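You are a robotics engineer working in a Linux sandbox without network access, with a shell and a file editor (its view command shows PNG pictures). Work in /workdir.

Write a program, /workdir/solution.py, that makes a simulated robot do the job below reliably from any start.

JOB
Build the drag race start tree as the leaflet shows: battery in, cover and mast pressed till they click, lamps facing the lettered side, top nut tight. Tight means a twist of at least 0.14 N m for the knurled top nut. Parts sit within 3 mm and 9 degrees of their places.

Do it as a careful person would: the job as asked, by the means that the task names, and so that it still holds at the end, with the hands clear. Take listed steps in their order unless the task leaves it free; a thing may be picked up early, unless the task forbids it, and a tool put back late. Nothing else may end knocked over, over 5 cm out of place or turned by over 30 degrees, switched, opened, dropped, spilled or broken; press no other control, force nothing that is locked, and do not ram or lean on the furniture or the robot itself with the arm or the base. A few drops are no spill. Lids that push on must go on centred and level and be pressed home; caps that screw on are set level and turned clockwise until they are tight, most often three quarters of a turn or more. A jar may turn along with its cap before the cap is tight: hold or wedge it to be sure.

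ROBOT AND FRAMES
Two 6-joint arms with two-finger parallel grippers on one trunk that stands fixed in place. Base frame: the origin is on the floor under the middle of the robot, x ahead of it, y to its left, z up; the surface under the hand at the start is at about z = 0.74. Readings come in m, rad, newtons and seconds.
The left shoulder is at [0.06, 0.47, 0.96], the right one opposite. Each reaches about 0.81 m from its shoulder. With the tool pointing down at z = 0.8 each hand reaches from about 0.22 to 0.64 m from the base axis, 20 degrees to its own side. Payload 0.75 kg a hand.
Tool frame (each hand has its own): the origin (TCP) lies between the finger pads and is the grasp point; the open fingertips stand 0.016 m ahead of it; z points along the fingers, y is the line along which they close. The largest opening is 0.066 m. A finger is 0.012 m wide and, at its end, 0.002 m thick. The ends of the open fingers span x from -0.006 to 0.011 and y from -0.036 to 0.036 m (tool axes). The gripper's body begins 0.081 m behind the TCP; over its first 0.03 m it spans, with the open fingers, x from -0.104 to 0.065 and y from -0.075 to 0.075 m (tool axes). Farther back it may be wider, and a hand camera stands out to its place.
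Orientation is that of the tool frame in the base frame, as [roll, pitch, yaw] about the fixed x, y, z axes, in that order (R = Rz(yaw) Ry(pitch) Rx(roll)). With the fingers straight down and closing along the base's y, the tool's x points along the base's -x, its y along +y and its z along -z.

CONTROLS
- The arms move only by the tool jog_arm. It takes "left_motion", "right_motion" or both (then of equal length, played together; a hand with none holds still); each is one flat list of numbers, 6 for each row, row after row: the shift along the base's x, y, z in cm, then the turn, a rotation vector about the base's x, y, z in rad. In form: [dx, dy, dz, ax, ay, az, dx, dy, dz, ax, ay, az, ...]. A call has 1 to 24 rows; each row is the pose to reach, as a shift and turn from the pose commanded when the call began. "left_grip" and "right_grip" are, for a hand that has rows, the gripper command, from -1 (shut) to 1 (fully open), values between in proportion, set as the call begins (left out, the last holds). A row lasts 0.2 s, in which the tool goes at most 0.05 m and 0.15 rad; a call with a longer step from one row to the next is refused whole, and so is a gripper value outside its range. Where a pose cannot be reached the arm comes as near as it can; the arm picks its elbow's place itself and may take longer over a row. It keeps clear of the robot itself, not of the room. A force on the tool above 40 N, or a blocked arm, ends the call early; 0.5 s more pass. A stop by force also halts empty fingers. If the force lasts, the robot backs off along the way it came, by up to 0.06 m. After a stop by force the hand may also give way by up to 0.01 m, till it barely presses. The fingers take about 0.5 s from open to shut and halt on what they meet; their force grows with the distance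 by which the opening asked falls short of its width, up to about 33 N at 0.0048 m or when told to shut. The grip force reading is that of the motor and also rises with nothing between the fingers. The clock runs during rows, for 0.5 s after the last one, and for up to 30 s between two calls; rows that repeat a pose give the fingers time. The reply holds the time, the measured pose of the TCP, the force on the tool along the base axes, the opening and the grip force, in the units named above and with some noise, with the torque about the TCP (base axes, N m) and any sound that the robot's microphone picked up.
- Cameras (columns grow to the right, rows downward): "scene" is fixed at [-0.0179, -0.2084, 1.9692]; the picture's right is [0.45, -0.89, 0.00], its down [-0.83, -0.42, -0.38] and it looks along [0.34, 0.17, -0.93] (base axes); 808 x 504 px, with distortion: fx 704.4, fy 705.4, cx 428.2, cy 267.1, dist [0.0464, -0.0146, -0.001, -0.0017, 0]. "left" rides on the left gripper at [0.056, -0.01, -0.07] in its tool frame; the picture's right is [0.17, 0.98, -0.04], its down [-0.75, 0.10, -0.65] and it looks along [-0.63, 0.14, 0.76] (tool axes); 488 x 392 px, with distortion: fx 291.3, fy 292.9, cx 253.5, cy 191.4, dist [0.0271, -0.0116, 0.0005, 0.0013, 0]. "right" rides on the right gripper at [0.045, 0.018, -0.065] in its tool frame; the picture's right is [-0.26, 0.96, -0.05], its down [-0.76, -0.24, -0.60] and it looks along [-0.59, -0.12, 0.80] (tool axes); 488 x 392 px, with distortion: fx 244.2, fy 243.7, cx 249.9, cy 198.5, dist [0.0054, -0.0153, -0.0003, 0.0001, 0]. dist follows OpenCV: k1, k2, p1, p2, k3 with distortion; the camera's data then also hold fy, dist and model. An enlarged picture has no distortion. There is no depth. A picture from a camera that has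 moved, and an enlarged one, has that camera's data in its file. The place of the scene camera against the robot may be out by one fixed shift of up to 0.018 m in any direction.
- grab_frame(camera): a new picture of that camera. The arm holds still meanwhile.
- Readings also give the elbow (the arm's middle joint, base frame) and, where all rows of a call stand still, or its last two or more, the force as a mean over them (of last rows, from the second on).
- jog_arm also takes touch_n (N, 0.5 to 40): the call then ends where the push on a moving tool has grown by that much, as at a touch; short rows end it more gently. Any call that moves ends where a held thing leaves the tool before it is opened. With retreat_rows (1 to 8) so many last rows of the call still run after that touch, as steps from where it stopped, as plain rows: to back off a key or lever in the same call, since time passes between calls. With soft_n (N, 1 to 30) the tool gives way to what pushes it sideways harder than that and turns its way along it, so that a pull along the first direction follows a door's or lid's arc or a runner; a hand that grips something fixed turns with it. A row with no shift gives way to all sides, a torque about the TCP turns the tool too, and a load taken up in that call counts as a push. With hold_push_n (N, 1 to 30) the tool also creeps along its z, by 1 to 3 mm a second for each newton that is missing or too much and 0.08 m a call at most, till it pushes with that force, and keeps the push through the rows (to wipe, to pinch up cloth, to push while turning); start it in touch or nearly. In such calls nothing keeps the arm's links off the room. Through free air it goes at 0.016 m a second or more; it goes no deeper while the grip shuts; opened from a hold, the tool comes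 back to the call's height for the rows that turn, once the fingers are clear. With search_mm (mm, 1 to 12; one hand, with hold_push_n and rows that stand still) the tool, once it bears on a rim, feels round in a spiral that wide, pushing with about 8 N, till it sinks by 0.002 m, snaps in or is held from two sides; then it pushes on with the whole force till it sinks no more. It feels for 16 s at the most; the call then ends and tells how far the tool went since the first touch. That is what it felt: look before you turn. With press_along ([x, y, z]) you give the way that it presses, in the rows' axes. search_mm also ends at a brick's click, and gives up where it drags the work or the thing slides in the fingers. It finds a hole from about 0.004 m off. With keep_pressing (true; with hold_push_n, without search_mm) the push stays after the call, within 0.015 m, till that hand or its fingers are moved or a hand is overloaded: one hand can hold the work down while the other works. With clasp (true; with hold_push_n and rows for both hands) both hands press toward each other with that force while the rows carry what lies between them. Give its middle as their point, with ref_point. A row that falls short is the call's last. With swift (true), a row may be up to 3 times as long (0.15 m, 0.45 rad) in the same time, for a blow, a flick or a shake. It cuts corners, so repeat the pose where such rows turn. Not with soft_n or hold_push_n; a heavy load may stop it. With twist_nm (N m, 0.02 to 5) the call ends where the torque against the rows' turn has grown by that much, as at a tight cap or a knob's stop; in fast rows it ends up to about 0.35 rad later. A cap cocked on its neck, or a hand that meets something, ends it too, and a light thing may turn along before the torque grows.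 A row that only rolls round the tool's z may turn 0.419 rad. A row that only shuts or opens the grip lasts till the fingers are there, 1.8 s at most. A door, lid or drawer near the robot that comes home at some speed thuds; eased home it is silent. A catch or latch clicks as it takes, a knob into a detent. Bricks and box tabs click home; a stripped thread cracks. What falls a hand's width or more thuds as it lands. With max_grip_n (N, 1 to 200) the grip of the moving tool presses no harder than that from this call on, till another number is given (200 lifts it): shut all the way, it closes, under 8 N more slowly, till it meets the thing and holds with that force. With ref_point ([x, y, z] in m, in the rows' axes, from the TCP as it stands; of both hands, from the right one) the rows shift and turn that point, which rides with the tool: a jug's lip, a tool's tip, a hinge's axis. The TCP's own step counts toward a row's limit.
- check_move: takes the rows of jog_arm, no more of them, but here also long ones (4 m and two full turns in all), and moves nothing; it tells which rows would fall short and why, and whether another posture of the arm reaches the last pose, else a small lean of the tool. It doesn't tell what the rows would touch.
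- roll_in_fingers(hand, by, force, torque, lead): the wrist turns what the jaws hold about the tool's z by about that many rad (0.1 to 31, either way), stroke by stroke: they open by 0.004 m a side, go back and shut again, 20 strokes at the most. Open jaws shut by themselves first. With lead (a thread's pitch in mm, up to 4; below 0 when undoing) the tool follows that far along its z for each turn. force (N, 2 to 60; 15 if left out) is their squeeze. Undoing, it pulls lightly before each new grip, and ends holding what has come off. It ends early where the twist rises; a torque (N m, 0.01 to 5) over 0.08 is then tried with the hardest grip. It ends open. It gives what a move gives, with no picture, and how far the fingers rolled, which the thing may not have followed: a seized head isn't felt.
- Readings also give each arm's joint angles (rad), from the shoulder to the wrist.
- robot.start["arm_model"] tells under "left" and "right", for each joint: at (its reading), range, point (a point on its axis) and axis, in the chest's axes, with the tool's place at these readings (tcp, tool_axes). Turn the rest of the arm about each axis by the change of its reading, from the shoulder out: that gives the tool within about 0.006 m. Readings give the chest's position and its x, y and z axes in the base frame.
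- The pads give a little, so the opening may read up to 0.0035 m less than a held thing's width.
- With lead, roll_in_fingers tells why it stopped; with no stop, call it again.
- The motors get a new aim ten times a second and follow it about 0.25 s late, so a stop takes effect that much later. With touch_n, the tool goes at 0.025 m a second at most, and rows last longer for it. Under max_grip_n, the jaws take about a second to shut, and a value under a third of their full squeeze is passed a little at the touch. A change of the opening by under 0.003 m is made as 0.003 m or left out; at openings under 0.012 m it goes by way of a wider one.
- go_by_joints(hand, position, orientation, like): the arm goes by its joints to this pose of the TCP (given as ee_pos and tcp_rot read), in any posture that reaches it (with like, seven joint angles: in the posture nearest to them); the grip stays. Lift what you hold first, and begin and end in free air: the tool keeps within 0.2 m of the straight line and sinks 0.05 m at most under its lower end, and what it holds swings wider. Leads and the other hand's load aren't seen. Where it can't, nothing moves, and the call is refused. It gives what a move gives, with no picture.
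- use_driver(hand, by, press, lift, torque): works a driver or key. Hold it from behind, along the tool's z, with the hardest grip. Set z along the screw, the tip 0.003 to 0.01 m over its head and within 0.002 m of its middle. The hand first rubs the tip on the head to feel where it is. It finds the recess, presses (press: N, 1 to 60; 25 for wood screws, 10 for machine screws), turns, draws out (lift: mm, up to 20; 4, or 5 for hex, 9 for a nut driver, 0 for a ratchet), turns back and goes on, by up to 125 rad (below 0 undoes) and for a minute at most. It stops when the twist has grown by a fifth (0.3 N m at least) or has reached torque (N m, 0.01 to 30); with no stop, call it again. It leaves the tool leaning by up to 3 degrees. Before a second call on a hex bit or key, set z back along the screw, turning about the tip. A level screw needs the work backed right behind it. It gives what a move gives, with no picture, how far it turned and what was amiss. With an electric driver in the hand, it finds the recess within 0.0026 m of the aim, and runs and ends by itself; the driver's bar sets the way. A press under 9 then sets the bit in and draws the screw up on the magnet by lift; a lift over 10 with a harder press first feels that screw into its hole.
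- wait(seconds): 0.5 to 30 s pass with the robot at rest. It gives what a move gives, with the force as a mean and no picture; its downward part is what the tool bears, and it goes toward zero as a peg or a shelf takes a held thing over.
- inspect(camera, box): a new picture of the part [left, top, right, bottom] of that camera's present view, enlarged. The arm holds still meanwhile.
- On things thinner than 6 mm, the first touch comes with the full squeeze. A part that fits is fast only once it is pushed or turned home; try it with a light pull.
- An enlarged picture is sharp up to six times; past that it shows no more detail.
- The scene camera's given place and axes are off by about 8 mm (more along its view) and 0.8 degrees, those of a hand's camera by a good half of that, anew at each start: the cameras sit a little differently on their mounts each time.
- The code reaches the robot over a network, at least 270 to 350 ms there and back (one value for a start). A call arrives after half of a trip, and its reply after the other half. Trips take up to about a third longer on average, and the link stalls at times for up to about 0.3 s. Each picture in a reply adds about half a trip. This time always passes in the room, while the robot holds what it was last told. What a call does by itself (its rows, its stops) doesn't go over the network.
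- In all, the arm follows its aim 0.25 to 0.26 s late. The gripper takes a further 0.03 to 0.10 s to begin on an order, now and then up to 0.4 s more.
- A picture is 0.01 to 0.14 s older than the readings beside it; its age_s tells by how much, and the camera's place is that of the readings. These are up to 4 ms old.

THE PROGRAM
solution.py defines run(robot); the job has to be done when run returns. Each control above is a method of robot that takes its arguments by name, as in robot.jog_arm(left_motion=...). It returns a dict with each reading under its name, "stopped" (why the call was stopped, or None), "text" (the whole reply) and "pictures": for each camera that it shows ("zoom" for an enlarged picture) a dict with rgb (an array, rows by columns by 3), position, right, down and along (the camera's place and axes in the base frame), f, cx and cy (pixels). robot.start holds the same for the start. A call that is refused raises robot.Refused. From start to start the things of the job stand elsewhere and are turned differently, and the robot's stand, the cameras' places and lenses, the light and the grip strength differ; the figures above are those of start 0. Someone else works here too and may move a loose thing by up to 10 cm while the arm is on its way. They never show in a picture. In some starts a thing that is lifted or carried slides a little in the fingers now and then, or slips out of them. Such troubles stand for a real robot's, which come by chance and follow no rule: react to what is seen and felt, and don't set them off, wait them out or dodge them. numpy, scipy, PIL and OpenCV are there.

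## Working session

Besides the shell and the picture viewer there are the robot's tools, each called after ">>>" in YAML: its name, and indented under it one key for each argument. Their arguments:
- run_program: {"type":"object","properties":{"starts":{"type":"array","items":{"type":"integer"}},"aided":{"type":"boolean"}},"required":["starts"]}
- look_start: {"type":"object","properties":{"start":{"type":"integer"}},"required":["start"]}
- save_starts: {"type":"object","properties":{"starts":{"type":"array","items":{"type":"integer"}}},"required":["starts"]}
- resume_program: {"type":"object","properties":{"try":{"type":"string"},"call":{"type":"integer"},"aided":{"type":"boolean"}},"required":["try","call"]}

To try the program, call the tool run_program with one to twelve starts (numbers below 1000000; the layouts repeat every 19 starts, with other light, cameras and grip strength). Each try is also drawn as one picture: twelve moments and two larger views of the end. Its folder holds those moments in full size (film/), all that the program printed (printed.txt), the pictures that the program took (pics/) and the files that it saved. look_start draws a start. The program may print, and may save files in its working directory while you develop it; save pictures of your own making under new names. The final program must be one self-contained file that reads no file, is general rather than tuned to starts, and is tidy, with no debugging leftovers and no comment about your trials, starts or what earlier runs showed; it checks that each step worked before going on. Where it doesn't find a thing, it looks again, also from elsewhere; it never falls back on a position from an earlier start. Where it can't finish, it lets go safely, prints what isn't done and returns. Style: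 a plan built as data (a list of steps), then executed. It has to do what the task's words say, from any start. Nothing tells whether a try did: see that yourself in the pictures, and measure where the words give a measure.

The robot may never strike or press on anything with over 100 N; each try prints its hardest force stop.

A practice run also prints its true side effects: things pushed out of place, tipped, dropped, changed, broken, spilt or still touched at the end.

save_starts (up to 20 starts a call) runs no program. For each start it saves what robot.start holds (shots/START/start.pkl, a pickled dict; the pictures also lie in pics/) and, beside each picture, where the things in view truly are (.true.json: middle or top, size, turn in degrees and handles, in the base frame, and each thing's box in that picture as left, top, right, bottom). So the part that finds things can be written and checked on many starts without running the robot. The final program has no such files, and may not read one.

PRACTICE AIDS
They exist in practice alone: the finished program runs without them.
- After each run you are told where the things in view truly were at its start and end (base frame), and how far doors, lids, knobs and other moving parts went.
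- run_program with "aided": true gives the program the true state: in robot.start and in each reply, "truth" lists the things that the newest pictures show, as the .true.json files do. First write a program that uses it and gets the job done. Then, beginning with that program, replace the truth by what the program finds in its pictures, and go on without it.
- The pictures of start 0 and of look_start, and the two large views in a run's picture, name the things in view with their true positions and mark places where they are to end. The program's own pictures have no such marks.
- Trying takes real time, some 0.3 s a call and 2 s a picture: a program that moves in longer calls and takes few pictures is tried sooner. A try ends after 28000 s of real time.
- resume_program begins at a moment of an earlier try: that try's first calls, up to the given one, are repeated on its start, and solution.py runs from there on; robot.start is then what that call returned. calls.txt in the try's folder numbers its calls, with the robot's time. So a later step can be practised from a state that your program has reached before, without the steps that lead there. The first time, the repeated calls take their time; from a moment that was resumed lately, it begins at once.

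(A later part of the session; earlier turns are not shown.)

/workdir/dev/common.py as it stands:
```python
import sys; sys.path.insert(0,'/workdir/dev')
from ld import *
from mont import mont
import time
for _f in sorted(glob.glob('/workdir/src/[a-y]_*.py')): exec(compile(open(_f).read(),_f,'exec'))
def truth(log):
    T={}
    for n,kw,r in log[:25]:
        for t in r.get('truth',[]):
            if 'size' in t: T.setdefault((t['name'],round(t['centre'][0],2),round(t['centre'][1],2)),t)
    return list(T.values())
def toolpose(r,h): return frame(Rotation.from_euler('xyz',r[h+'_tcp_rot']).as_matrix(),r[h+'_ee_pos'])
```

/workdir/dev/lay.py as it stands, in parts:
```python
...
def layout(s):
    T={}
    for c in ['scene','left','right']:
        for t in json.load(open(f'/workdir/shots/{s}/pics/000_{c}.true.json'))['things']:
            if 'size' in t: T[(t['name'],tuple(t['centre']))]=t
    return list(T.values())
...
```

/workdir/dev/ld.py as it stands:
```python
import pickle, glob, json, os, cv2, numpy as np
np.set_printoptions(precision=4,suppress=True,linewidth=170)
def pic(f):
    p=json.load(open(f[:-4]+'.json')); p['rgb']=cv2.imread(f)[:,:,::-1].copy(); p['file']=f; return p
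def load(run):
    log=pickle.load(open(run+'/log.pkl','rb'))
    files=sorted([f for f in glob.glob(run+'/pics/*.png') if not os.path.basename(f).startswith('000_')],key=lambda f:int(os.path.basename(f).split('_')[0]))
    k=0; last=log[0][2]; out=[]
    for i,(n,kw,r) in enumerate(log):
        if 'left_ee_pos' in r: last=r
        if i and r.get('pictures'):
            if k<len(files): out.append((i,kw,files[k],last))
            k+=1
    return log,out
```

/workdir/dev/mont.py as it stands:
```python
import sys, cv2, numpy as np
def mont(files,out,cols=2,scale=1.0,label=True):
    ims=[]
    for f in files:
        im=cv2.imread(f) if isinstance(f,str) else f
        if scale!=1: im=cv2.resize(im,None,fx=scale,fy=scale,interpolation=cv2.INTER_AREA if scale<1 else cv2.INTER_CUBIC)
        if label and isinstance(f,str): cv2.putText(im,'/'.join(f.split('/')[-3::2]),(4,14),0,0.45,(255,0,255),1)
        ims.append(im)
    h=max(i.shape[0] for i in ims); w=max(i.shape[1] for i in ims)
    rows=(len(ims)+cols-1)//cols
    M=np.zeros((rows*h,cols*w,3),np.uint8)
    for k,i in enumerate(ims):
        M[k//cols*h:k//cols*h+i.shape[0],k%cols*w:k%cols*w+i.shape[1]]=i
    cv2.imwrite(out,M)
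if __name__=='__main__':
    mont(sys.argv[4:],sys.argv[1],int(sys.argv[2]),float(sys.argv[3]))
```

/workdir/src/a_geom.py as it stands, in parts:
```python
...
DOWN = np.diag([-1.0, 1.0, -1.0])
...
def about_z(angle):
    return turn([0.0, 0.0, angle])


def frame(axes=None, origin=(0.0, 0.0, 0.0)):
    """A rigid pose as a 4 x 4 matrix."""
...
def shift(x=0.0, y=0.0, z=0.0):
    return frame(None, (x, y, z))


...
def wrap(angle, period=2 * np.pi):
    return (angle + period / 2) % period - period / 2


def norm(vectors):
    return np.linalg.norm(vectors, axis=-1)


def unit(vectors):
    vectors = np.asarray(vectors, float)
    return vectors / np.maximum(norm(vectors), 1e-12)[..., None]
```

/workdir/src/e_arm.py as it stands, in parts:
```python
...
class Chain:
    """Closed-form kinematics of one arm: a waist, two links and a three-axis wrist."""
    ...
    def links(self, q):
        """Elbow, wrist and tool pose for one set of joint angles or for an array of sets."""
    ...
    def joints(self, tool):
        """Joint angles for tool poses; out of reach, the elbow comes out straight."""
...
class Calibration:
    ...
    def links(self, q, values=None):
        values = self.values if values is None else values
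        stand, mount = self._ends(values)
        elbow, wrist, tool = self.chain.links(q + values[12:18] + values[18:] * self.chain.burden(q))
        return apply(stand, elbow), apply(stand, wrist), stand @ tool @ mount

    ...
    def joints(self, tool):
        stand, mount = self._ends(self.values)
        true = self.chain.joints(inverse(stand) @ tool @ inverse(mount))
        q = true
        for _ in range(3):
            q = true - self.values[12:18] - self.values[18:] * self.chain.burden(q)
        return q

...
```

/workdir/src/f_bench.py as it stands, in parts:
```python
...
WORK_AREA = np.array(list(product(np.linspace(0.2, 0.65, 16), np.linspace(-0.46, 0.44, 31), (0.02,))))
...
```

```bash
cd /workdir && cat dev/x5.py dev/x6.py dev/x7.py dev/lay.py dev/t15.py dev/t16.py; ls runs; python3 dev/lay.py; cat shots/1/pics/*scene*.true.json 2>/dev/null | head -80
```

```text
def mkparts():
    P=[Part('battery',BATTERY,'blue',(BAY_X,0,PLATE_TOP)),Part('cover',COVER,None,(BAY_X,0,PLATE_TOP)),Part('mast',MAST,None,(SOCKET_X,0,PLATE_TOP))]
    P+=[Part(f'{c}{i}',POD,c,(SOCKET_X,0,SOCKET_TOP+i*POD_HEIGHT)) for i,c in enumerate('red green amber amber amber white'.split())]
    return P+[Part('nut',NUT,'amber',(SOCKET_X,0,SOCKET_TOP+6*POD_HEIGHT))]
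def grasp_of(part,g,flip):
    way,w,pt,_=part.kind.grips[g]
    return frame(about_z(way-QUARTER+flip*np.pi)@DOWN,np.array(pt)*MM*part.scale)@shift(*-TIP)@shift(z=MM)
def goto(arm,goal,high=0.23):
    here=arm.pose
    if norm(gap(here,goal)[:2])>0.03:
        a=shift(z=max(0,high-here[2,3]))@here; b=shift(z=max(0,high-goal[2,3]))@goal
        p1=arm.line(a,0.02); p3=arm.line(goal,0.02,b)
        arm.follow(np.vstack([p1,arm.arc(p1[-1],arm.calibration.joints(b)),p3]))
    else: arm.glide(goal)
def refit(bench,arm,part,views,reach=0.008):
    S=bench.sights(arm,views,part); O=seek(views[0],part.shape,part.pose,reach,0.05,blockers=S[0][1])
    f=fit(S,part.shape,O,ON_TABLE); say('refit',part.name,'%.2f'%f.share,mmr(gap(part.pose,f.pose))); part.pose=f.pose
    if part is bench.base: bench.put_base(f.pose)
    return S[0][1]
def inhand(bench,arm,part,views):
    S=bench.sights(arm,views,part); T=arm.pose; O=T@arm.load
    O2=seek(views[0],part.shape,O,0.003,0.05,T[:3,[2,0,1]],S[0][1])
    f=fit(S,part.shape,O2,(3*MM,0.5*MM,2*MM,0.02,0.05,0.02,FIXED),T[:3,:3],prior=O)
    say('inhand',part.name,'%.2f'%f.share,mmr(gap(arm.load,inverse(T)@f.pose))); arm.load=inverse(T)@f.pose; part.pose=f.pose
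    return S[0][1]
def pick(bench,arm,part,goal=None,g=0):
    cost=lambda G:max(abs(arm.calibration.joints(P@G)[5]) for P in (part.pose,part.pose if goal is None else goal))
    G=min((grasp_of(part,g,f) for f in (0,1)),key=cost)
    goto(arm,shift(z=0.05)@part.pose@G)
    v=bench.look(arm); bl=refit(bench,arm,part,[v]); draw(v,[(part.shape,part.pose,bl)],'pre')
    arm.glide(shift(z=0.02)@part.pose@G,width=min(FULL_WIDTH,part.kind.grips[g][1]*MM+0.016)); arm.trim(shift(z=0.02)@part.pose@G,within=0.7*MM)
    arm.glide(part.pose@G,0.004); say('down',mmr(gap(arm.pose,part.pose@G))); arm.trim(part.pose@G,within=0.5*MM); say('trim',mmr(gap(arm.pose,part.pose@G)))
    arm.grip(0,rows=3); say('gripped',arm.width*1000,arm.reading('grip_force'),mmr(gap(arm.pose,part.pose@G)))
    arm.load=inverse(arm.pose)@part.pose; bench.held=part
    arm.glide(shift(z=0.05)@arm.pose); say('lifted',arm.width*1000)
    v=bench.look(arm); z=arm.picture(apply(arm.pose@arm.load,part.corners)); bl=inhand(bench,arm,part,[v,z]); draw(z,[(part.shape,part.pose,bl)],'held')
def check(bench,arm,part,h,focus=None):
    v=bench.look(arm); goal=bench.base.pose@part.seat
    z=arm.picture(np.vstack([apply(arm.pose@arm.load,part.corners),apply(shift(z=h)@goal,part.corners*1.2)]) if focus is None else apply(goal,focus))
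    b1=inhand(bench,arm,part,[v,z]); b2=refit(bench,arm,bench.base,[v,z],0.003)
    draw(z,[(part.shape,part.pose,b1),(bench.base.shape,bench.base.pose,b2)],'check')
    say('OFFSET',part.name,mmr(gap(bench.base.pose@part.seat,part.pose)))
def tgt(bench,arm,part,h): return shift(z=h)@bench.base.pose@part.seat@inverse(arm.load)
def put(bench,arm,part,hs,push,focus=None,end=0.0):
    goto(arm,tgt(bench,arm,part,hs[0]))
    for h in hs:
        arm.glide(tgt(bench,arm,part,h),0.003); say('at',h,mmr(gap(arm.pose,tgt(bench,arm,part,h))))
        arm.trim(tgt(bench,arm,part,h),arm.load[:3,3],0.2*MM); say('trimmed',mmr(gap(arm.pose@arm.load,tgt(bench,arm,part,h)@arm.load)))
        check(bench,arm,part,h,focus)
    arm.trim(tgt(bench,arm,part,h),arm.load[:3,3],0.2*MM)
    last=arm.pose
    for d in push:
        T=tgt(bench,arm,part,d); arm.send([arm._commands(q,arm.side) for q in arm.line(T,0.003,last)]+[arm._commands(arm.calibration.joints(T),arm.side)]*2); last=T
        say('push',d,'is',mmr(gap(bench.base.pose@part.seat,arm.pose@arm.load)),'F',arm.reading('ft_force'),'w %.1f'%(arm.width*1000))
    check(bench,arm,part,end,focus)
    arm.send([arm._commands(arm.q,0*arm.side)]*2); arm.side*=0
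    arm.grip(min(FULL_WIDTH,arm.width+0.014),2); bench.held=None
    arm.glide(shift(z=0.11 if part.kind in (MAST,POD) else 0.04)@arm.pose)
    part.seated=True; part.pose=bench.base.pose@part.seat
    v=bench.look(arm); z=arm.picture(apply(part.pose,part.corners*1.2)); draw(z,[(part.shape,part.pose,bench.sights(arm,[z],part)[0][1])],'after')
def setup(robot):
    link=Link(robot); arms=[Arm(link,'left'),Arm(link,'right')]; P=mkparts(); bench=Bench(link,arms,P)
    for arm,sg in zip(arms,(1,-1)): arm.follow(arm.arc(arm.q,arm.chain.joints(frame(about_z(sg*1.4)@DOWN,[0.1,sg*0.75,1.03]))))
    view=bench.find_mat(); bench.find(view,bench.parts)
    for p in bench.parts: say(p.name,p.scale,None if p.pose is None else (p.place*1000,round(np.degrees(yaw_of(inverse(bench.stand)@p.pose))),tint_at(view,p,p.pose)))
    arm=arms[1]
    for xy,yaw in (((0.36,-0.2),0.7),((0.42,-0.15),1.7),((0.36,-0.25),-0.5)):
        goto(arm,bench.stand@frame(about_z(yaw)@DOWN,[*xy,0.98])); m=arm.mount; bench.look(arm); say('mount',arm.mount_known,mmr(gap(m,arm.mount)))
    return bench,arm,{p.name:p for p in bench.parts}
def run(robot):
    bench,arm,P=setup(robot)
    b=P['base']; goal=upright(b.place*[1,1,0]+[-0.005,0.06,0],yaw_of(b.pose)+0.0)
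    pick(bench,arm,b,goal); goto(arm,shift(z=0.02)@goal@inverse(arm.load),0.1); arm.glide(shift(z=-0.002)@goal@inverse(arm.load),0.003,free=False)
    arm.grip(0.045,2); bench.held=None; b.pose=goal; arm.glide(shift(z=0.06)@arm.pose); refit(bench,arm,b,[bench.look(arm)],0.012)
    p=P['battery']; pick(bench,arm,p,b.pose@p.seat); put(bench,arm,p,(0.025,0.008),(0.003,0,-0.003))
    p=P['cover']; pick(bench,arm,p,b.pose@p.seat); put(bench,arm,p,(0.025,0.008),(0.003,0,-0.004,-0.01,-0.016,-0.022,-0.028))
    p=P['mast']; k=round(wrap(yaw_of(b.pose)-yaw_of(p.pose))/QUARTER); p.pose=p.pose@upright((0,0,0),k*QUARTER)
    pick(bench,arm,p,b.pose@p.seat); put(bench,arm,p,(0.04,0.023),(0.018,0.012,0.005,0,-0.005,-0.012,-0.02,-0.028),np.vstack([rectangle(18,18,10),rectangle(18,18,45)])*MM)
    p=P['green1']; p.seat=P['red0'].seat; pick(bench,arm,p,b.pose@p.seat); put(bench,arm,p,(0.165,0.145),(0.13,0.12,0.11,0.08,0.04),end=0.04)
def run(robot):
    link=Link(robot); arms=[Arm(link,'left'),Arm(link,'right')]
    a=arms[1]; arms[0].follow(arms[0].arc(arms[0].q,arms[0].chain.joints(frame(about_z(1.4)@DOWN,[0.1,0.75,1.03]))))
    J=lambda:a.reading('joint angles')[[0,1,3,4,5,6]]+[0,0.1958,-0.195,0,-0.0013,0]
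    out=_DBG.setdefault('id',{})
    def series(name,d,n,rows=1,hold=0,**kw):
        p=[0.44,-0.47,1.0]; robot.go_by_joints(hand='right',position=p,orientation=[np.pi,0,np.pi]); aim=frame(DOWN,p); L=[]; d=np.array(d)*1e-3
        pre=np.r_[unit(d[:3])*0.02,0,0,0]; link.call('jog_arm',right_motion=(pre*[100,100,100,1,1,1]).tolist()); aim=nudged(aim,pre)
        for i in range(n):
            link.call('jog_arm',right_motion=np.ravel([d*[100,100,100,1,1,1]*min(1,(k+1)/rows) for k in range(rows+hold)]).tolist(),**kw); aim=nudged(aim,d)
            L.append(((J()-a.chain.joints(aim))*1e3,gap(aim,a.chain.tool(J()))*1e3))
        out[name]=np.array(L)
    series('A',[2.13,2.27,0,0,0,0],24,1,1)
    series('B',[2.13,2.27,0,0,-3,-3],24,1,1)
    series('C',[2.13,2.27,0,0,-10,-10],24,1,1)
    series('D',[.3,.3,0,0,0,0],24)
    series('E',[0,0,0,0,0,23],24,1,1)
    series('F',[2.13,2.27,0,0,-3,-3],16,4,0)
import json, numpy as np
def layout(s):
    T={}
    for c in ['scene','left','right']:
        for t in json.load(open(f'/workdir/shots/{s}/pics/000_{c}.true.json'))['things']:
            if 'size' in t: T[(t['name'],tuple(t['centre']))]=t
    return list(T.values())
if __name__=='__main__':
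  for s in range(19):
    o=[]
    for t in layout(s):
        n=t['name'].split()[-1]
        if n not in 'base pod battery cover mast nut'.split(): continue
        if n=='pod': n=t['name'][0].upper()
        c=np.array(t['centre'][:2]); y=np.radians(t['yaw'])
        f=lambda c:'%d/%d'%tuple(round(100*np.hypot(c[0]-.06,c[1]-k*.47)) for k in (1,-1))
        if n=='base': u=np.array([np.cos(y),np.sin(y)]); o+=['sock '+f(c-.0275*u),'bay '+f(c+.0435*u)]
        else: o.append(n[:3]+' '+f(c))
    print(s,' | '.join(o))
exec(open('dev/common.py').read())
np.set_printoptions(precision=1,formatter={'float':lambda x:'%5.1f'%x})
log=pickle.load(open('runs/007_start10/log.pkl','rb')); I=pickle.load(open('runs/007_start10/ident.pkl','rb')); s=log[0][2]
ch=Chain(s['arm_model']['right'],shift(*s['chest position']))
JJ=lambda r:np.array(r['right_joint angles'])[[0,1,3,4,5,6]]
off=np.mean([ch.joints(toolpose(r,'right'))-JJ(r) for n,k,r in log],0); print(off*1e3, len(I), len(I[0]), I[0][:3])
print(open('solution.py').read()[:0])
for i,(n,kw,r) in enumerate(log[5:60]): print(n,len(kw.get('right_motion',[]))//6,end='; ')
print()
Q={tuple(np.round(ch.joints(toolpose(r,'right')),7)):JJ(r)+off for n,k,r in log}
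G={}
for e in I:
    v=[x for x in e if isinstance(x,np.ndarray)]; key=tuple(x for x in e if not isinstance(x,np.ndarray))
    G.setdefault(key,[]).append([(Q[tuple(np.round(a,7))]-v[0]) for a in v[1:]]+[gap(ch.tool(v[0]),ch.tool(Q[tuple(np.round(v[-1],7))]))])
for k,v in G.items():
    v=np.array(v)*1e3; print(k,'mean',v[:,-2].mean(0),'std',v[:,-2].std(0),'xyz',np.diff(v[:,-1,:3],axis=0).std(0)/1.41)
print(s['arm_model']['right']['at'],np.array([JJ(r) for n,k,r in log[10:16]])/(2*np.pi/4096))
print('-----')
np.set_printoptions(precision=1,formatter={'float':lambda x:'%4.0f'%x})
for k,v in G.items():
    v=np.array(v)*1e3
    if k[0] in (0.005,0.02):
        print(k)
        for j in (0,1,2,3,4,5): print('  ',j+1,v[:,0,j],v[:,2,j])
exec(open('dev/common.py').read())
np.set_printoptions(precision=1,formatter={'float':lambda x:'%5.2f'%x})
log=pickle.load(open('runs/007_start10/log.pkl','rb')); I=pickle.load(open('runs/007_start10/ident.pkl','rb')); s=log[0][2]
ch=Chain(s['arm_model']['right'],shift(*s['chest position']))
JJ=lambda r:np.array(r['right_joint angles'])[[0,1,3,4,5,6]]
off=np.mean([ch.joints(toolpose(r,'right'))-JJ(r) for n,k,r in log],0)
Q={tuple(np.round(ch.joints(toolpose(r,'right')),7)):JJ(r)+off for n,k,r in log}
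I=[e for e in I if e[0]>=0.005 and e[0]<0.04 and e[3][0]>0.325]
C=ch.tool(np.array([e[3] for e in I])); q=np.array([Q[tuple(np.round(e[5],7))] for e in I])
X=np.c_[np.ones(len(q)),q[:,0]]
def score(name,R,p):
    T=C.copy(); T[:,:3,:3]=R; T[:,:3,3]=p; d=q-ch.joints(T); d=d-X@np.linalg.lstsq(X,d,rcond=None)[0]; print(f'{name:22s}',d.std(0)*1e3)
R=Rotation.from_matrix(C[:,:3,:3]); p=C[:,:3,3]
score('none',R.as_matrix(),p)
for nm,pp in (('',p),('+mm',p.round(3))):
    score('euler2'+nm,Rotation.from_euler('xyz',R.as_euler('xyz').round(2)).as_matrix(),pp)
    score('rotvec2'+nm,Rotation.from_rotvec(R.as_rotvec().round(2)).as_matrix(),pp)
    score('quat2'+nm,Rotation.from_quat(R.as_quat().round(2)).as_matrix(),pp)
    score('mat2'+nm,Rotation.from_matrix(R.as_matrix().round(2)).as_matrix(),pp)
    D=Rotation.from_matrix(DOWN); score('relvec2'+nm,(Rotation.from_rotvec((R*D.inv()).as_rotvec().round(2))*D).as_matrix(),pp)
T0=ch.tool(np.array([0.3,0.35,1.5,0,1.3,0.])); g=gap(T0,C)
score('rows2',Rotation.from_rotvec(g[:,3:].round(2)).as_matrix()@T0[:3,:3],p)
score('rows2+mm',Rotation.from_rotvec(g[:,3:].round(2)).as_matrix()@T0[:3,:3],T0[:3,3]+g[:,:3].round(3))
print('-----')
E=R.as_euler('xyz'); G=gap(C,ch.tool(q)); Em=Rotation.from_matrix(ch.tool(q)[:,:3,:3]).as_euler('xyz'); D=wrap(Em-E)
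o=np.argsort(E[:,1])
for i in o[::1][:70]:
    if i<40: print(wrap(E[i]-[np.pi,0,np.pi])*1e3,D[i]*1e3,G[i,:3]*1e3)
002_start1
003_start1
004_start1
005_start1
006_start0
006_start1
006_start10
006_start11
006_start2
006_start3
006_start4
006_start5
006_start6
006_start7
006_start8
006_start9
007_start10
008_start1
009_start1
010_start10
0 sock 69/49 | bay 73/43 | bat 83/62 | R 50/78 | G 60/70 | A 41/65 | A 57/53 | A 58/77 | W 41/84 | cov 56/62 | mas 75/59 | nut 68/64
1 sock 81/46 | bay 77/52 | bat 68/36 | R 66/62 | G 67/46 | A 56/63 | A 48/58 | A 58/48 | W 83/34 | cov 73/39 | mas 90/39 | nut 58/54
2 sock 64/66 | bay 68/59 | bat 49/74 | R 58/72 | G 48/80 | A 51/59 | A 58/50 | A 73/32 | W 54/67 | cov 58/59 | mas 75/48 | nut 42/71
3 sock 64/63 | bay 71/59 | bat 56/72 | R 56/53 | G 48/60 | A 52/79 | A 47/70 | A 54/65 | W 75/42 | cov 64/49 | mas 83/53 | nut 57/59
4 sock 49/81 | bay 54/76 | bat 55/54 | R 60/57 | G 32/75 | A 56/63 | A 42/87 | A 47/63 | W 63/69 | cov 70/46 | mas 69/56 | nut 64/62
5 sock 69/46 | bay 73/51 | bat 52/67 | R 53/57 | G 63/65 | A 67/38 | A 57/61 | A 85/24 | W 60/74 | cov 77/38 | mas 84/46 | nut 89/51
6 sock 80/39 | bay 78/46 | bat 62/62 | R 67/47 | G 72/59 | A 56/51 | A 66/67 | A 66/41 | W 73/32 | cov 85/30 | mas 91/38 | nut 89/26
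7 sock 85/43 | bay 80/49 | bat 64/66 | R 81/27 | G 89/21 | A 75/28 | A 78/61 | A 63/51 | W 72/40 | cov 57/59 | mas 90/34 | nut 73/64
8 sock 62/65 | bay 67/59 | bat 70/47 | R 53/62 | G 39/77 | A 79/55 | A 49/78 | A 59/53 | W 56/73 | cov 64/78 | mas 79/48 | nut 45/69
9 sock 50/88 | bay 57/89 | bat 55/75 | R 72/49 | G 41/84 | A 56/66 | A 53/63 | A 37/89 | W 43/66 | cov 66/62 | mas 70/59 | nut 62/70
10 sock 63/62 | bay 67/68 | bat 48/77 | R 57/78 | G 78/62 | A 47/64 | A 73/45 | A 42/73 | W 71/54 | cov 64/50 | mas 84/56 | nut 85/41
11 sock 66/66 | bay 71/61 | bat 46/66 | R 56/74 | G 85/42 | A 42/64 | A 59/52 | A 53/62 | W 46/74 | cov 75/49 | mas 81/54 | nut 74/37
12 sock 86/26 | bay 90/32 | bat 64/44 | R 59/55 | G 82/53 | A 76/33 | A 80/42 | A 69/59 | W 48/65 | cov 66/50 | mas 89/40 | nut 55/65
13 sock 65/59 | bay 69/52 | bat 57/55 | R 74/31 | G 54/73 | A 63/41 | A 89/39 | A 77/37 | W 49/54 | cov 79/49 | mas 82/43 | nut 53/63
14 sock 68/55 | bay 74/50 | bat 64/43 | R 54/67 | G 49/78 | A 46/65 | A 60/77 | A 61/64 | W 85/43 | cov 58/55 | mas 79/45 | nut 79/33
15 sock 67/68 | bay 71/62 | bat 69/53 | R 51/57 | G 48/73 | A 50/84 | A 52/64 | A 75/50 | W 41/79 | cov 84/48 | mas 79/58 | nut 78/40
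16 sock 74/43 | bay 78/48 | bat 59/48 | R 76/30 | G 41/66 | A 49/56 | A 92/38 | A 62/52 | W 66/56 | cov 54/60 | mas 83/41 | nut 79/36
17 sock 60/66 | bay 62/60 | bat 51/64 | R 42/71 | G 70/36 | A 56/50 | A 69/48 | A 55/79 | W 65/53 | cov 84/40 | mas 77/45 | nut 66/42
18 sock 61/60 | bay 66/65 | bat 45/72 | R 65/50 | G 53/71 | A 48/87 | A 75/36 | A 60/71 | W 37/78 | cov 49/61 | mas 73/55 | nut 43/67
{"time_s": 0.0, "things": [{"name": "start tree base", "centre": [0.464, -0.212, 0.768], "size": [0.14, 0.08, 0.038], "yaw": 68.0, "tilt": 0, "foot_top_z": [0.749, 0.787], "box": [480, 240, 584, 347]}, {"name": "block battery", "centre": [0.264, -0.178, 0.758], "size": [0.026, 0.048, 0.017], "yaw": 173.0, "tilt": 0, "foot_top_z": [0.749, 0.766], "box": [412, 375, 450, 413]}, {"name": "red lamp pod", "centre": [0.488, -0.027, 0.759], "size": [0.058, 0.029, 0.021], "yaw": -131.0, "tilt": 0, "foot_top_z": [0.749, 0.77], "box": [420, 192, 447, 235]}, {"name": "green lamp pod", "centre": [0.364, -0.122, 0.759], "size": [0.058, 0.029, 0.021], "yaw": 171.0, "tilt": 0, "foot_top_z": [0.749, 0.77], "box": [420, 291, 460, 335]}, {"name": "amber lamp pod", "centre": [0.426, 0.048, 0.759], "size": [0.058, 0.029, 0.021], "yaw": -131.0, "tilt": 0, "foot_top_z": [0.749, 0.77], "box": [355, 196, 382, 239]}, {"name": "amber lamp pod", "centre": [0.307, 0.054, 0.759], "size": [0.058, 0.029, 0.021], "yaw": -141.0, "tilt": 0, "foot_top_z": [0.749, 0.77], "box": [304, 254, 326, 299]}, {"name": "amber lamp pod", "centre": [0.3, -0.055, 0.759], "size": [0.058, 0.029, 0.021], "yaw": -66.0, "tilt": 0, "foot_top_z": [0.749, 0.77], "box": [350, 305, 395, 334]}, {"name": "white lamp pod", "centre": [0.353, -0.307, 0.759], "size": [0.058, 0.029, 0.021], "yaw": -1.0, "tilt": 0, "foot_top_z": [0.749, 0.77],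 "box": [527, 368, 568, 417]}, {"name": "battery cover", "centre": [0.348, -0.202, 0.76], "size": [0.039, 0.061, 0.023], "yaw": -29.0, "tilt": 0, "foot_top_z": [0.749, 0.772], "box": [457, 325, 505, 381]}, {"name": "square mast", "centre": [0.429, -0.354, 0.833], "size": [0.012, 0.012, 0.158], "yaw": -100.0, "tilt": 0, "foot_top_z": [0.754, 0.912], "box": [606, 327, 645, 370]}, {"name": "knurled top nut", "centre": [0.364, -0.024, 0.759], "size": [0.027, 0.027, 0.02], "yaw": 11.0, "tilt": 0, "foot_top_z": [0.749, 0.769], "box": [372, 265, 392, 287]}, {"name": "boxed car", "centre": [0.328, -0.501, 0.762], "size": [0.088, 0.037, 0.028], "yaw": -68.0, "tilt": 0, "foot_top_z": [0.747, 0.776], "box": [637, 475, 720, 517]}, {"name": "start tree leaflet", "centre": [0.636, -0.24, 0.88], "size": [0.42, 0.193, 0.265], "yaw": -99.0, "tilt": 0, "foot_top_z": [0.747, 1.013], "box": [459, -9, 840, 356]}, {"name": "flat teal box left side", "centre": [0.346, -0.666, 0.749], "moves": "turns", "axis": [0.99, -0.17, 0.0], "pivot": [0.342, -0.688, 0.749], "now": 0.0, "shut_open": [90.0, 0.0]}, {"name": "flat teal box left back ear", "centre": [0.435, -0.682, 0.749], "handles": [[0.451, -0.693, 0.749]], "moves": "turns", "axis": [-0.17, -0.99, 0.0], "pivot": [0.411, -0.677, 0.749], "now": 0.0, "shut_open": [90.0, 0.0], "box": [828, 503, 840, 519]}, {"name": "flat teal box left lid wing", "centre": [0.521, -0.706, 0.749], "handles": [[0.532, -0.697, 0.749]], "moves": "turns", "axis": [0.99, -0.17, 0.0], "pivot": [0.516, -0.722, 0.749], "now": 0.0, "shut_open": [90.0, 0.0]}]}
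```

View /workdir/start0/pics/000_scene.png

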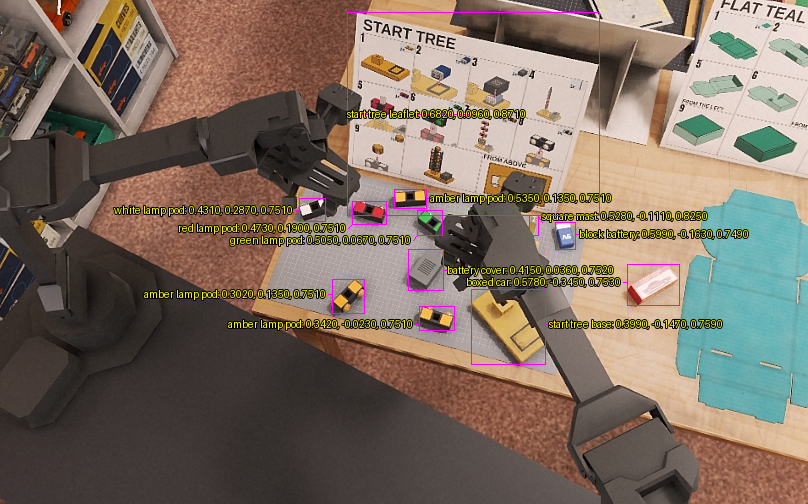

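```bash
cd /workdir && cat > dev/t17.py <<'E'
exec(open('dev/common.py').read())
from lay import layout
np.set_printoptions(precision=2,suppress=True)
parks=[((0.1,0.75,1.03),1.4),((0.27,0.62,1.0),0.6),((0.30,0.47,1.02),0),((-0.08,0.68,1.0),2.1),((0.06,0.72,0.9),1.57)]
for s in range(20):
    st=pickle.load(open(f'shots/{s}/start.pkl','rb')); eye=np.array(st['pictures']['scene']['position'])
    L=layout(s); P=np.array([t['centre'] for t in L if t['name'].split()[-1] in 'base pod battery cover mast nut'.split()])
    o=[]
    for name,sg in (('left',1),('right',-1)):
        ch=Chain(st['arm_model'][name],shift(*st['chest position'])); r=[]
        for p,y in parks:
            T=frame(about_z(sg*y)@DOWN,np.array(p)*[1,sg,1]); e,w,_=ch.links(ch.joints(T))
            C=np.vstack([np.linspace(a,b,8) for a,b in ((ch.shoulder,e),(e,w),(w,T[:3,3]))])
            d=norm(np.cross(unit(WORK_AREA-eye)[:,None],(C-eye)[None])).min(1)
            r.append(int(100*(d<0.06).mean()))
        o.append(r)
    print(s,eye,o,'tilts',[t['tilt'] for t in L if t['tilt']])
print(ch.limits,ch.upper,ch.fore,ch.hand,ch.shoulder)
for s in (0,19): print(sorted((t['name'][:9],t['centre'][:2],t['yaw']) for t in layout(s)))
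E
python3 dev/t17.py
```

```text
0 [-0.02 -0.21  1.97] [[0, 0, 0, 0, 0], [0, 0, 0, 0, 0]] tilts []
1 [ 0.07 -0.31  1.66] [[0, 0, 0, 0, 0], [0, 0, 0, 0, 0]] tilts []
2 [ 0.16 -0.14  1.68] [[0, 0, 0, 0, 0], [0, 0, 0, 0, 0]] tilts [90]
3 [0.17 0.06 1.68] [[0, 0, 0, 0, 0], [0, 0, 0, 0, 0]] tilts [90]
4 [0.19 0.58 1.5 ] [[0, 19, 85, 0, 0], [0, 0, 0, 0, 0]] tilts [90]
5 [0.2  0.08 1.71] [[0, 0, 0, 0, 0], [0, 0, 0, 0, 0]] tilts [3]
6 [-0.22 -0.41  1.54] [[0, 0, 0, 0, 0], [4, 4, 3, 4, 3]] tilts []
7 [0.3  0.06 1.66] [[0, 0, 0, 0, 0], [0, 0, 0, 0, 0]] tilts []
8 [ 0.18 -0.12  1.65] [[0, 0, 0, 0, 0], [0, 0, 0, 0, 0]] tilts [90]
9 [0.19 0.17 1.69] [[0, 0, 0, 0, 0], [0, 0, 0, 0, 0]] tilts [90]
10 [ 0.12 -0.39  1.97] [[0, 0, 0, 0, 0], [0, 0, 3, 0, 0]] tilts []
11 [ 0.24 -0.13  1.66] [[0, 0, 0, 0, 0], [0, 0, 0, 0, 0]] tilts []
12 [ 0.16 -0.1   1.66] [[0, 0, 0, 0, 0], [0, 0, 0, 0, 0]] tilts []
13 [ 0.05 -0.32  1.66] [[0, 0, 0, 0, 0], [0, 0, 0, 0, 0]] tilts []
14 [ 0.04 -0.1   1.62] [[0, 0, 0, 0, 0], [0, 0, 0, 0, 0]] tilts [90]
15 [0.04 0.02 1.67] [[0, 0, 0, 0, 0], [0, 0, 0, 0, 0]] tilts []
16 [ 0.06 -0.2   1.65] [[0, 0, 0, 0, 0], [0, 0, 0, 0, 0]] tilts [90]
17 [-0.06 -0.25  1.98] [[0, 0, 0, 0, 0], [0, 0, 0, 0, 0]] tilts [90]
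18 [0.08 0.14 1.66] [[0, 0, 0, 0, 0], [0, 0, 0, 0, 0]] tilts [3]
19 [ 0.24 -0.1   1.69] [[0, 0, 0, 0, 0], [0, 0, 0, 0, 0]] tilts []
[[-3.05  3.05]
 [-1.62  1.42]
 [-0.16  2.91]
 [-3.05  3.05]
 [-1.83  2.2 ]
 [-3.05  3.05]] 0.3058946550693555 0.2999497457908574 0.19964871649975613 [ 0.06 -0.47  0.96]
[('amber lam', [0.302, 0.135], -14.0), ('amber lam', [0.342, -0.023], 98.0), ('amber lam', [0.535, 0.135], 122.0), ('battery c', [0.415, 0.036], 84.0), ('block bat', [0.599, -0.163], 127.0), ('boxed car', [0.578, -0.345], -32.0), ('green lam', [0.505, 0.067], 78.0), ('knurled t', [0.529, -0.028], -66.0), ('red lamp ', [0.473, 0.19], 99.0), ('square ma', [0.528, -0.111], -78.0), ('start tre', [0.399, -0.147], -115.0), ('start tre', [0.682, 0.096], -78.0), ('white lam', [0.431, 0.287], 139.0)]
[('amber lam', [0.302, 0.135], -14.0), ('amber lam', [0.342, -0.023], 98.0), ('amber lam', [0.535, 0.135], 122.0), ('battery c', [0.415, 0.036], 84.0), ('block bat', [0.599, -0.163], 127.0), ('green lam', [0.505, 0.067], 78.0), ('knurled t', [0.529, -0.028], -66.0), ('red lamp ', [0.473, 0.19], 99.0), ('square ma', [0.528, -0.111], -78.0), ('start tre', [0.399, -0.147], -115.0), ('start tre', [0.682, 0.096], -78.0), ('white lam', [0.431, 0.287], 139.0)]
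```

>>> save_starts:
  starts: [100,101,102,103,104,105,106,107,108,109,110,111,112,113,114,115,116,117,118,119]

```text
shots/100: start.pkl, pics/000_scene.true.json, pics/000_right.true.json, pics/000_left.true.json
shots/101: start.pkl, pics/000_scene.true.json, pics/000_right.true.json, pics/000_left.true.json
shots/102: start.pkl, pics/000_scene.true.json, pics/000_right.true.json, pics/000_left.true.json
shots/103: start.pkl, pics/000_scene.true.json, pics/000_right.true.json, pics/000_left.true.json
shots/104: start.pkl, pics/000_scene.true.json, pics/000_right.true.json, pics/000_left.true.json
shots/105: start.pkl, pics/000_scene.true.json, pics/000_right.true.json, pics/000_left.true.json
shots/106: start.pkl, pics/000_scene.true.json, pics/000_right.true.json, pics/000_left.true.json
shots/107: start.pkl, pics/000_scene.true.json, pics/000_right.true.json, pics/000_left.true.json
shots/108: start.pkl, pics/000_scene.true.json, pics/000_right.true.json, pics/000_left.true.json
shots/109: start.pkl, pics/000_scene.true.json, pics/000_right.true.json, pics/000_left.true.json
shots/110: start.pkl, pics/000_scene.true.json, pics/000_right.true.json, pics/000_left.true.json
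shots/111: start.pkl, pics/000_scene.true.json, pics/000_right.true.json, pics/000_left.true.json
shots/112: start.pkl, pics/000_scene.true.json, pics/000_right.true.json, pics/000_left.true.json
shots/113: start.pkl, pics/000_scene.true.json, pics/000_right.true.json, pics/000_left.true.json
shots/114: start.pkl, pics/000_scene.true.json, pics/000_right.true.json, pics/000_left.true.json
shots/115: start.pkl, pics/000_scene.true.json, pics/000_right.true.json, pics/000_left.true.json
shots/116: start.pkl, pics/000_scene.true.json, pics/000_right.true.json, pics/000_left.true.json
shots/117: start.pkl, pics/000_scene.true.json, pics/000_right.true.json, pics/000_left.true.json
shots/118: start.pkl, pics/000_scene.true.json, pics/000_right.true.json, pics/000_left.true.json
shots/119: start.pkl, pics/000_scene.true.json, pics/000_right.true.json, pics/000_left.true.json
```

```bash
cd /workdir && cat > dev/t18.py <<'E'
exec(open('dev/common.py').read())
from lay import layout
np.set_printoptions(precision=2,suppress=True)
for s in range(100,120):
    st=pickle.load(open(f'shots/{s}/start.pkl','rb')); eye=np.array(st['pictures']['scene']['position'])
    L=layout(s); R=layout(s%19); d=[]
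    for t in L:
        c=[(norm(np.array(t['centre'][:2])-r['centre'][:2]),abs(wrap(t['yaw']-r['yaw'],360))) for r in R if r['name']==t['name']]
        if c and (min(c)[0]>0.003 or min(c)[1]>3): d.append((t['name'],np.round(min(c),3)))
    print(s,s%19,eye,[(t['name'],t['tilt']) for t in L if t['tilt']],d,[t['size'][0] for t in L+R if 'base' in t['name']])
E
python3 dev/t18.py
```

```text
100 5 [ 0.13 -0.27  1.73] [('amber lamp pod', 3)] [] [0.141, 0.141]
101 6 [0.09 0.05 1.81] [] [] [0.13, 0.13]
102 7 [ 0.16 -0.09  1.68] [] [] [0.138, 0.138]
103 8 [0.23 0.28 1.64] [('boxed car', 90)] [] [0.135, 0.135]
104 9 [0.1  0.14 1.67] [('boxed car', 90)] [] [0.138, 0.138]
105 10 [ 0.31 -0.72  1.32] [] [] [0.145, 0.145]
106 11 [ 0.21 -0.09  1.66] [] [] [0.146, 0.146]
107 12 [ 0.12 -0.16  1.65] [] [] [0.145, 0.145]
108 13 [ 0.03 -0.16  1.67] [] [] [0.132, 0.132]
109 14 [0.2  0.01 1.67] [('boxed car', 90)] [] [0.135, 0.135]
110 15 [ 0.24 -0.08  1.72] [] [] [0.135, 0.135]
111 16 [ 0.02 -0.16  1.65] [('boxed car', 90)] [] [0.134, 0.134]
112 17 [-0.02  0.27  1.97] [('boxed car', 90)] [] [0.146, 0.146]
113 18 [ 0.01 -0.19  1.99] [('amber lamp pod', 3)] [] [0.134, 0.134]
114 0 [-0.   -0.1   1.99] [] [] [0.141, 0.141]
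115 1 [ 0.18 -0.08  1.71] [] [] [0.14, 0.14]
116 2 [ 0.14 -0.21  1.66] [('boxed car', 90)] [] [0.129, 0.129]
117 3 [ 0.17 -0.03  1.67] [] [] [0.14, 0.14]
118 4 [0.1  0.15 1.66] [('boxed car', 90)] [] [0.146, 0.146]
119 5 [0.16 0.14 1.84] [('amber lamp pod', 3)] [] [0.141, 0.141]
```

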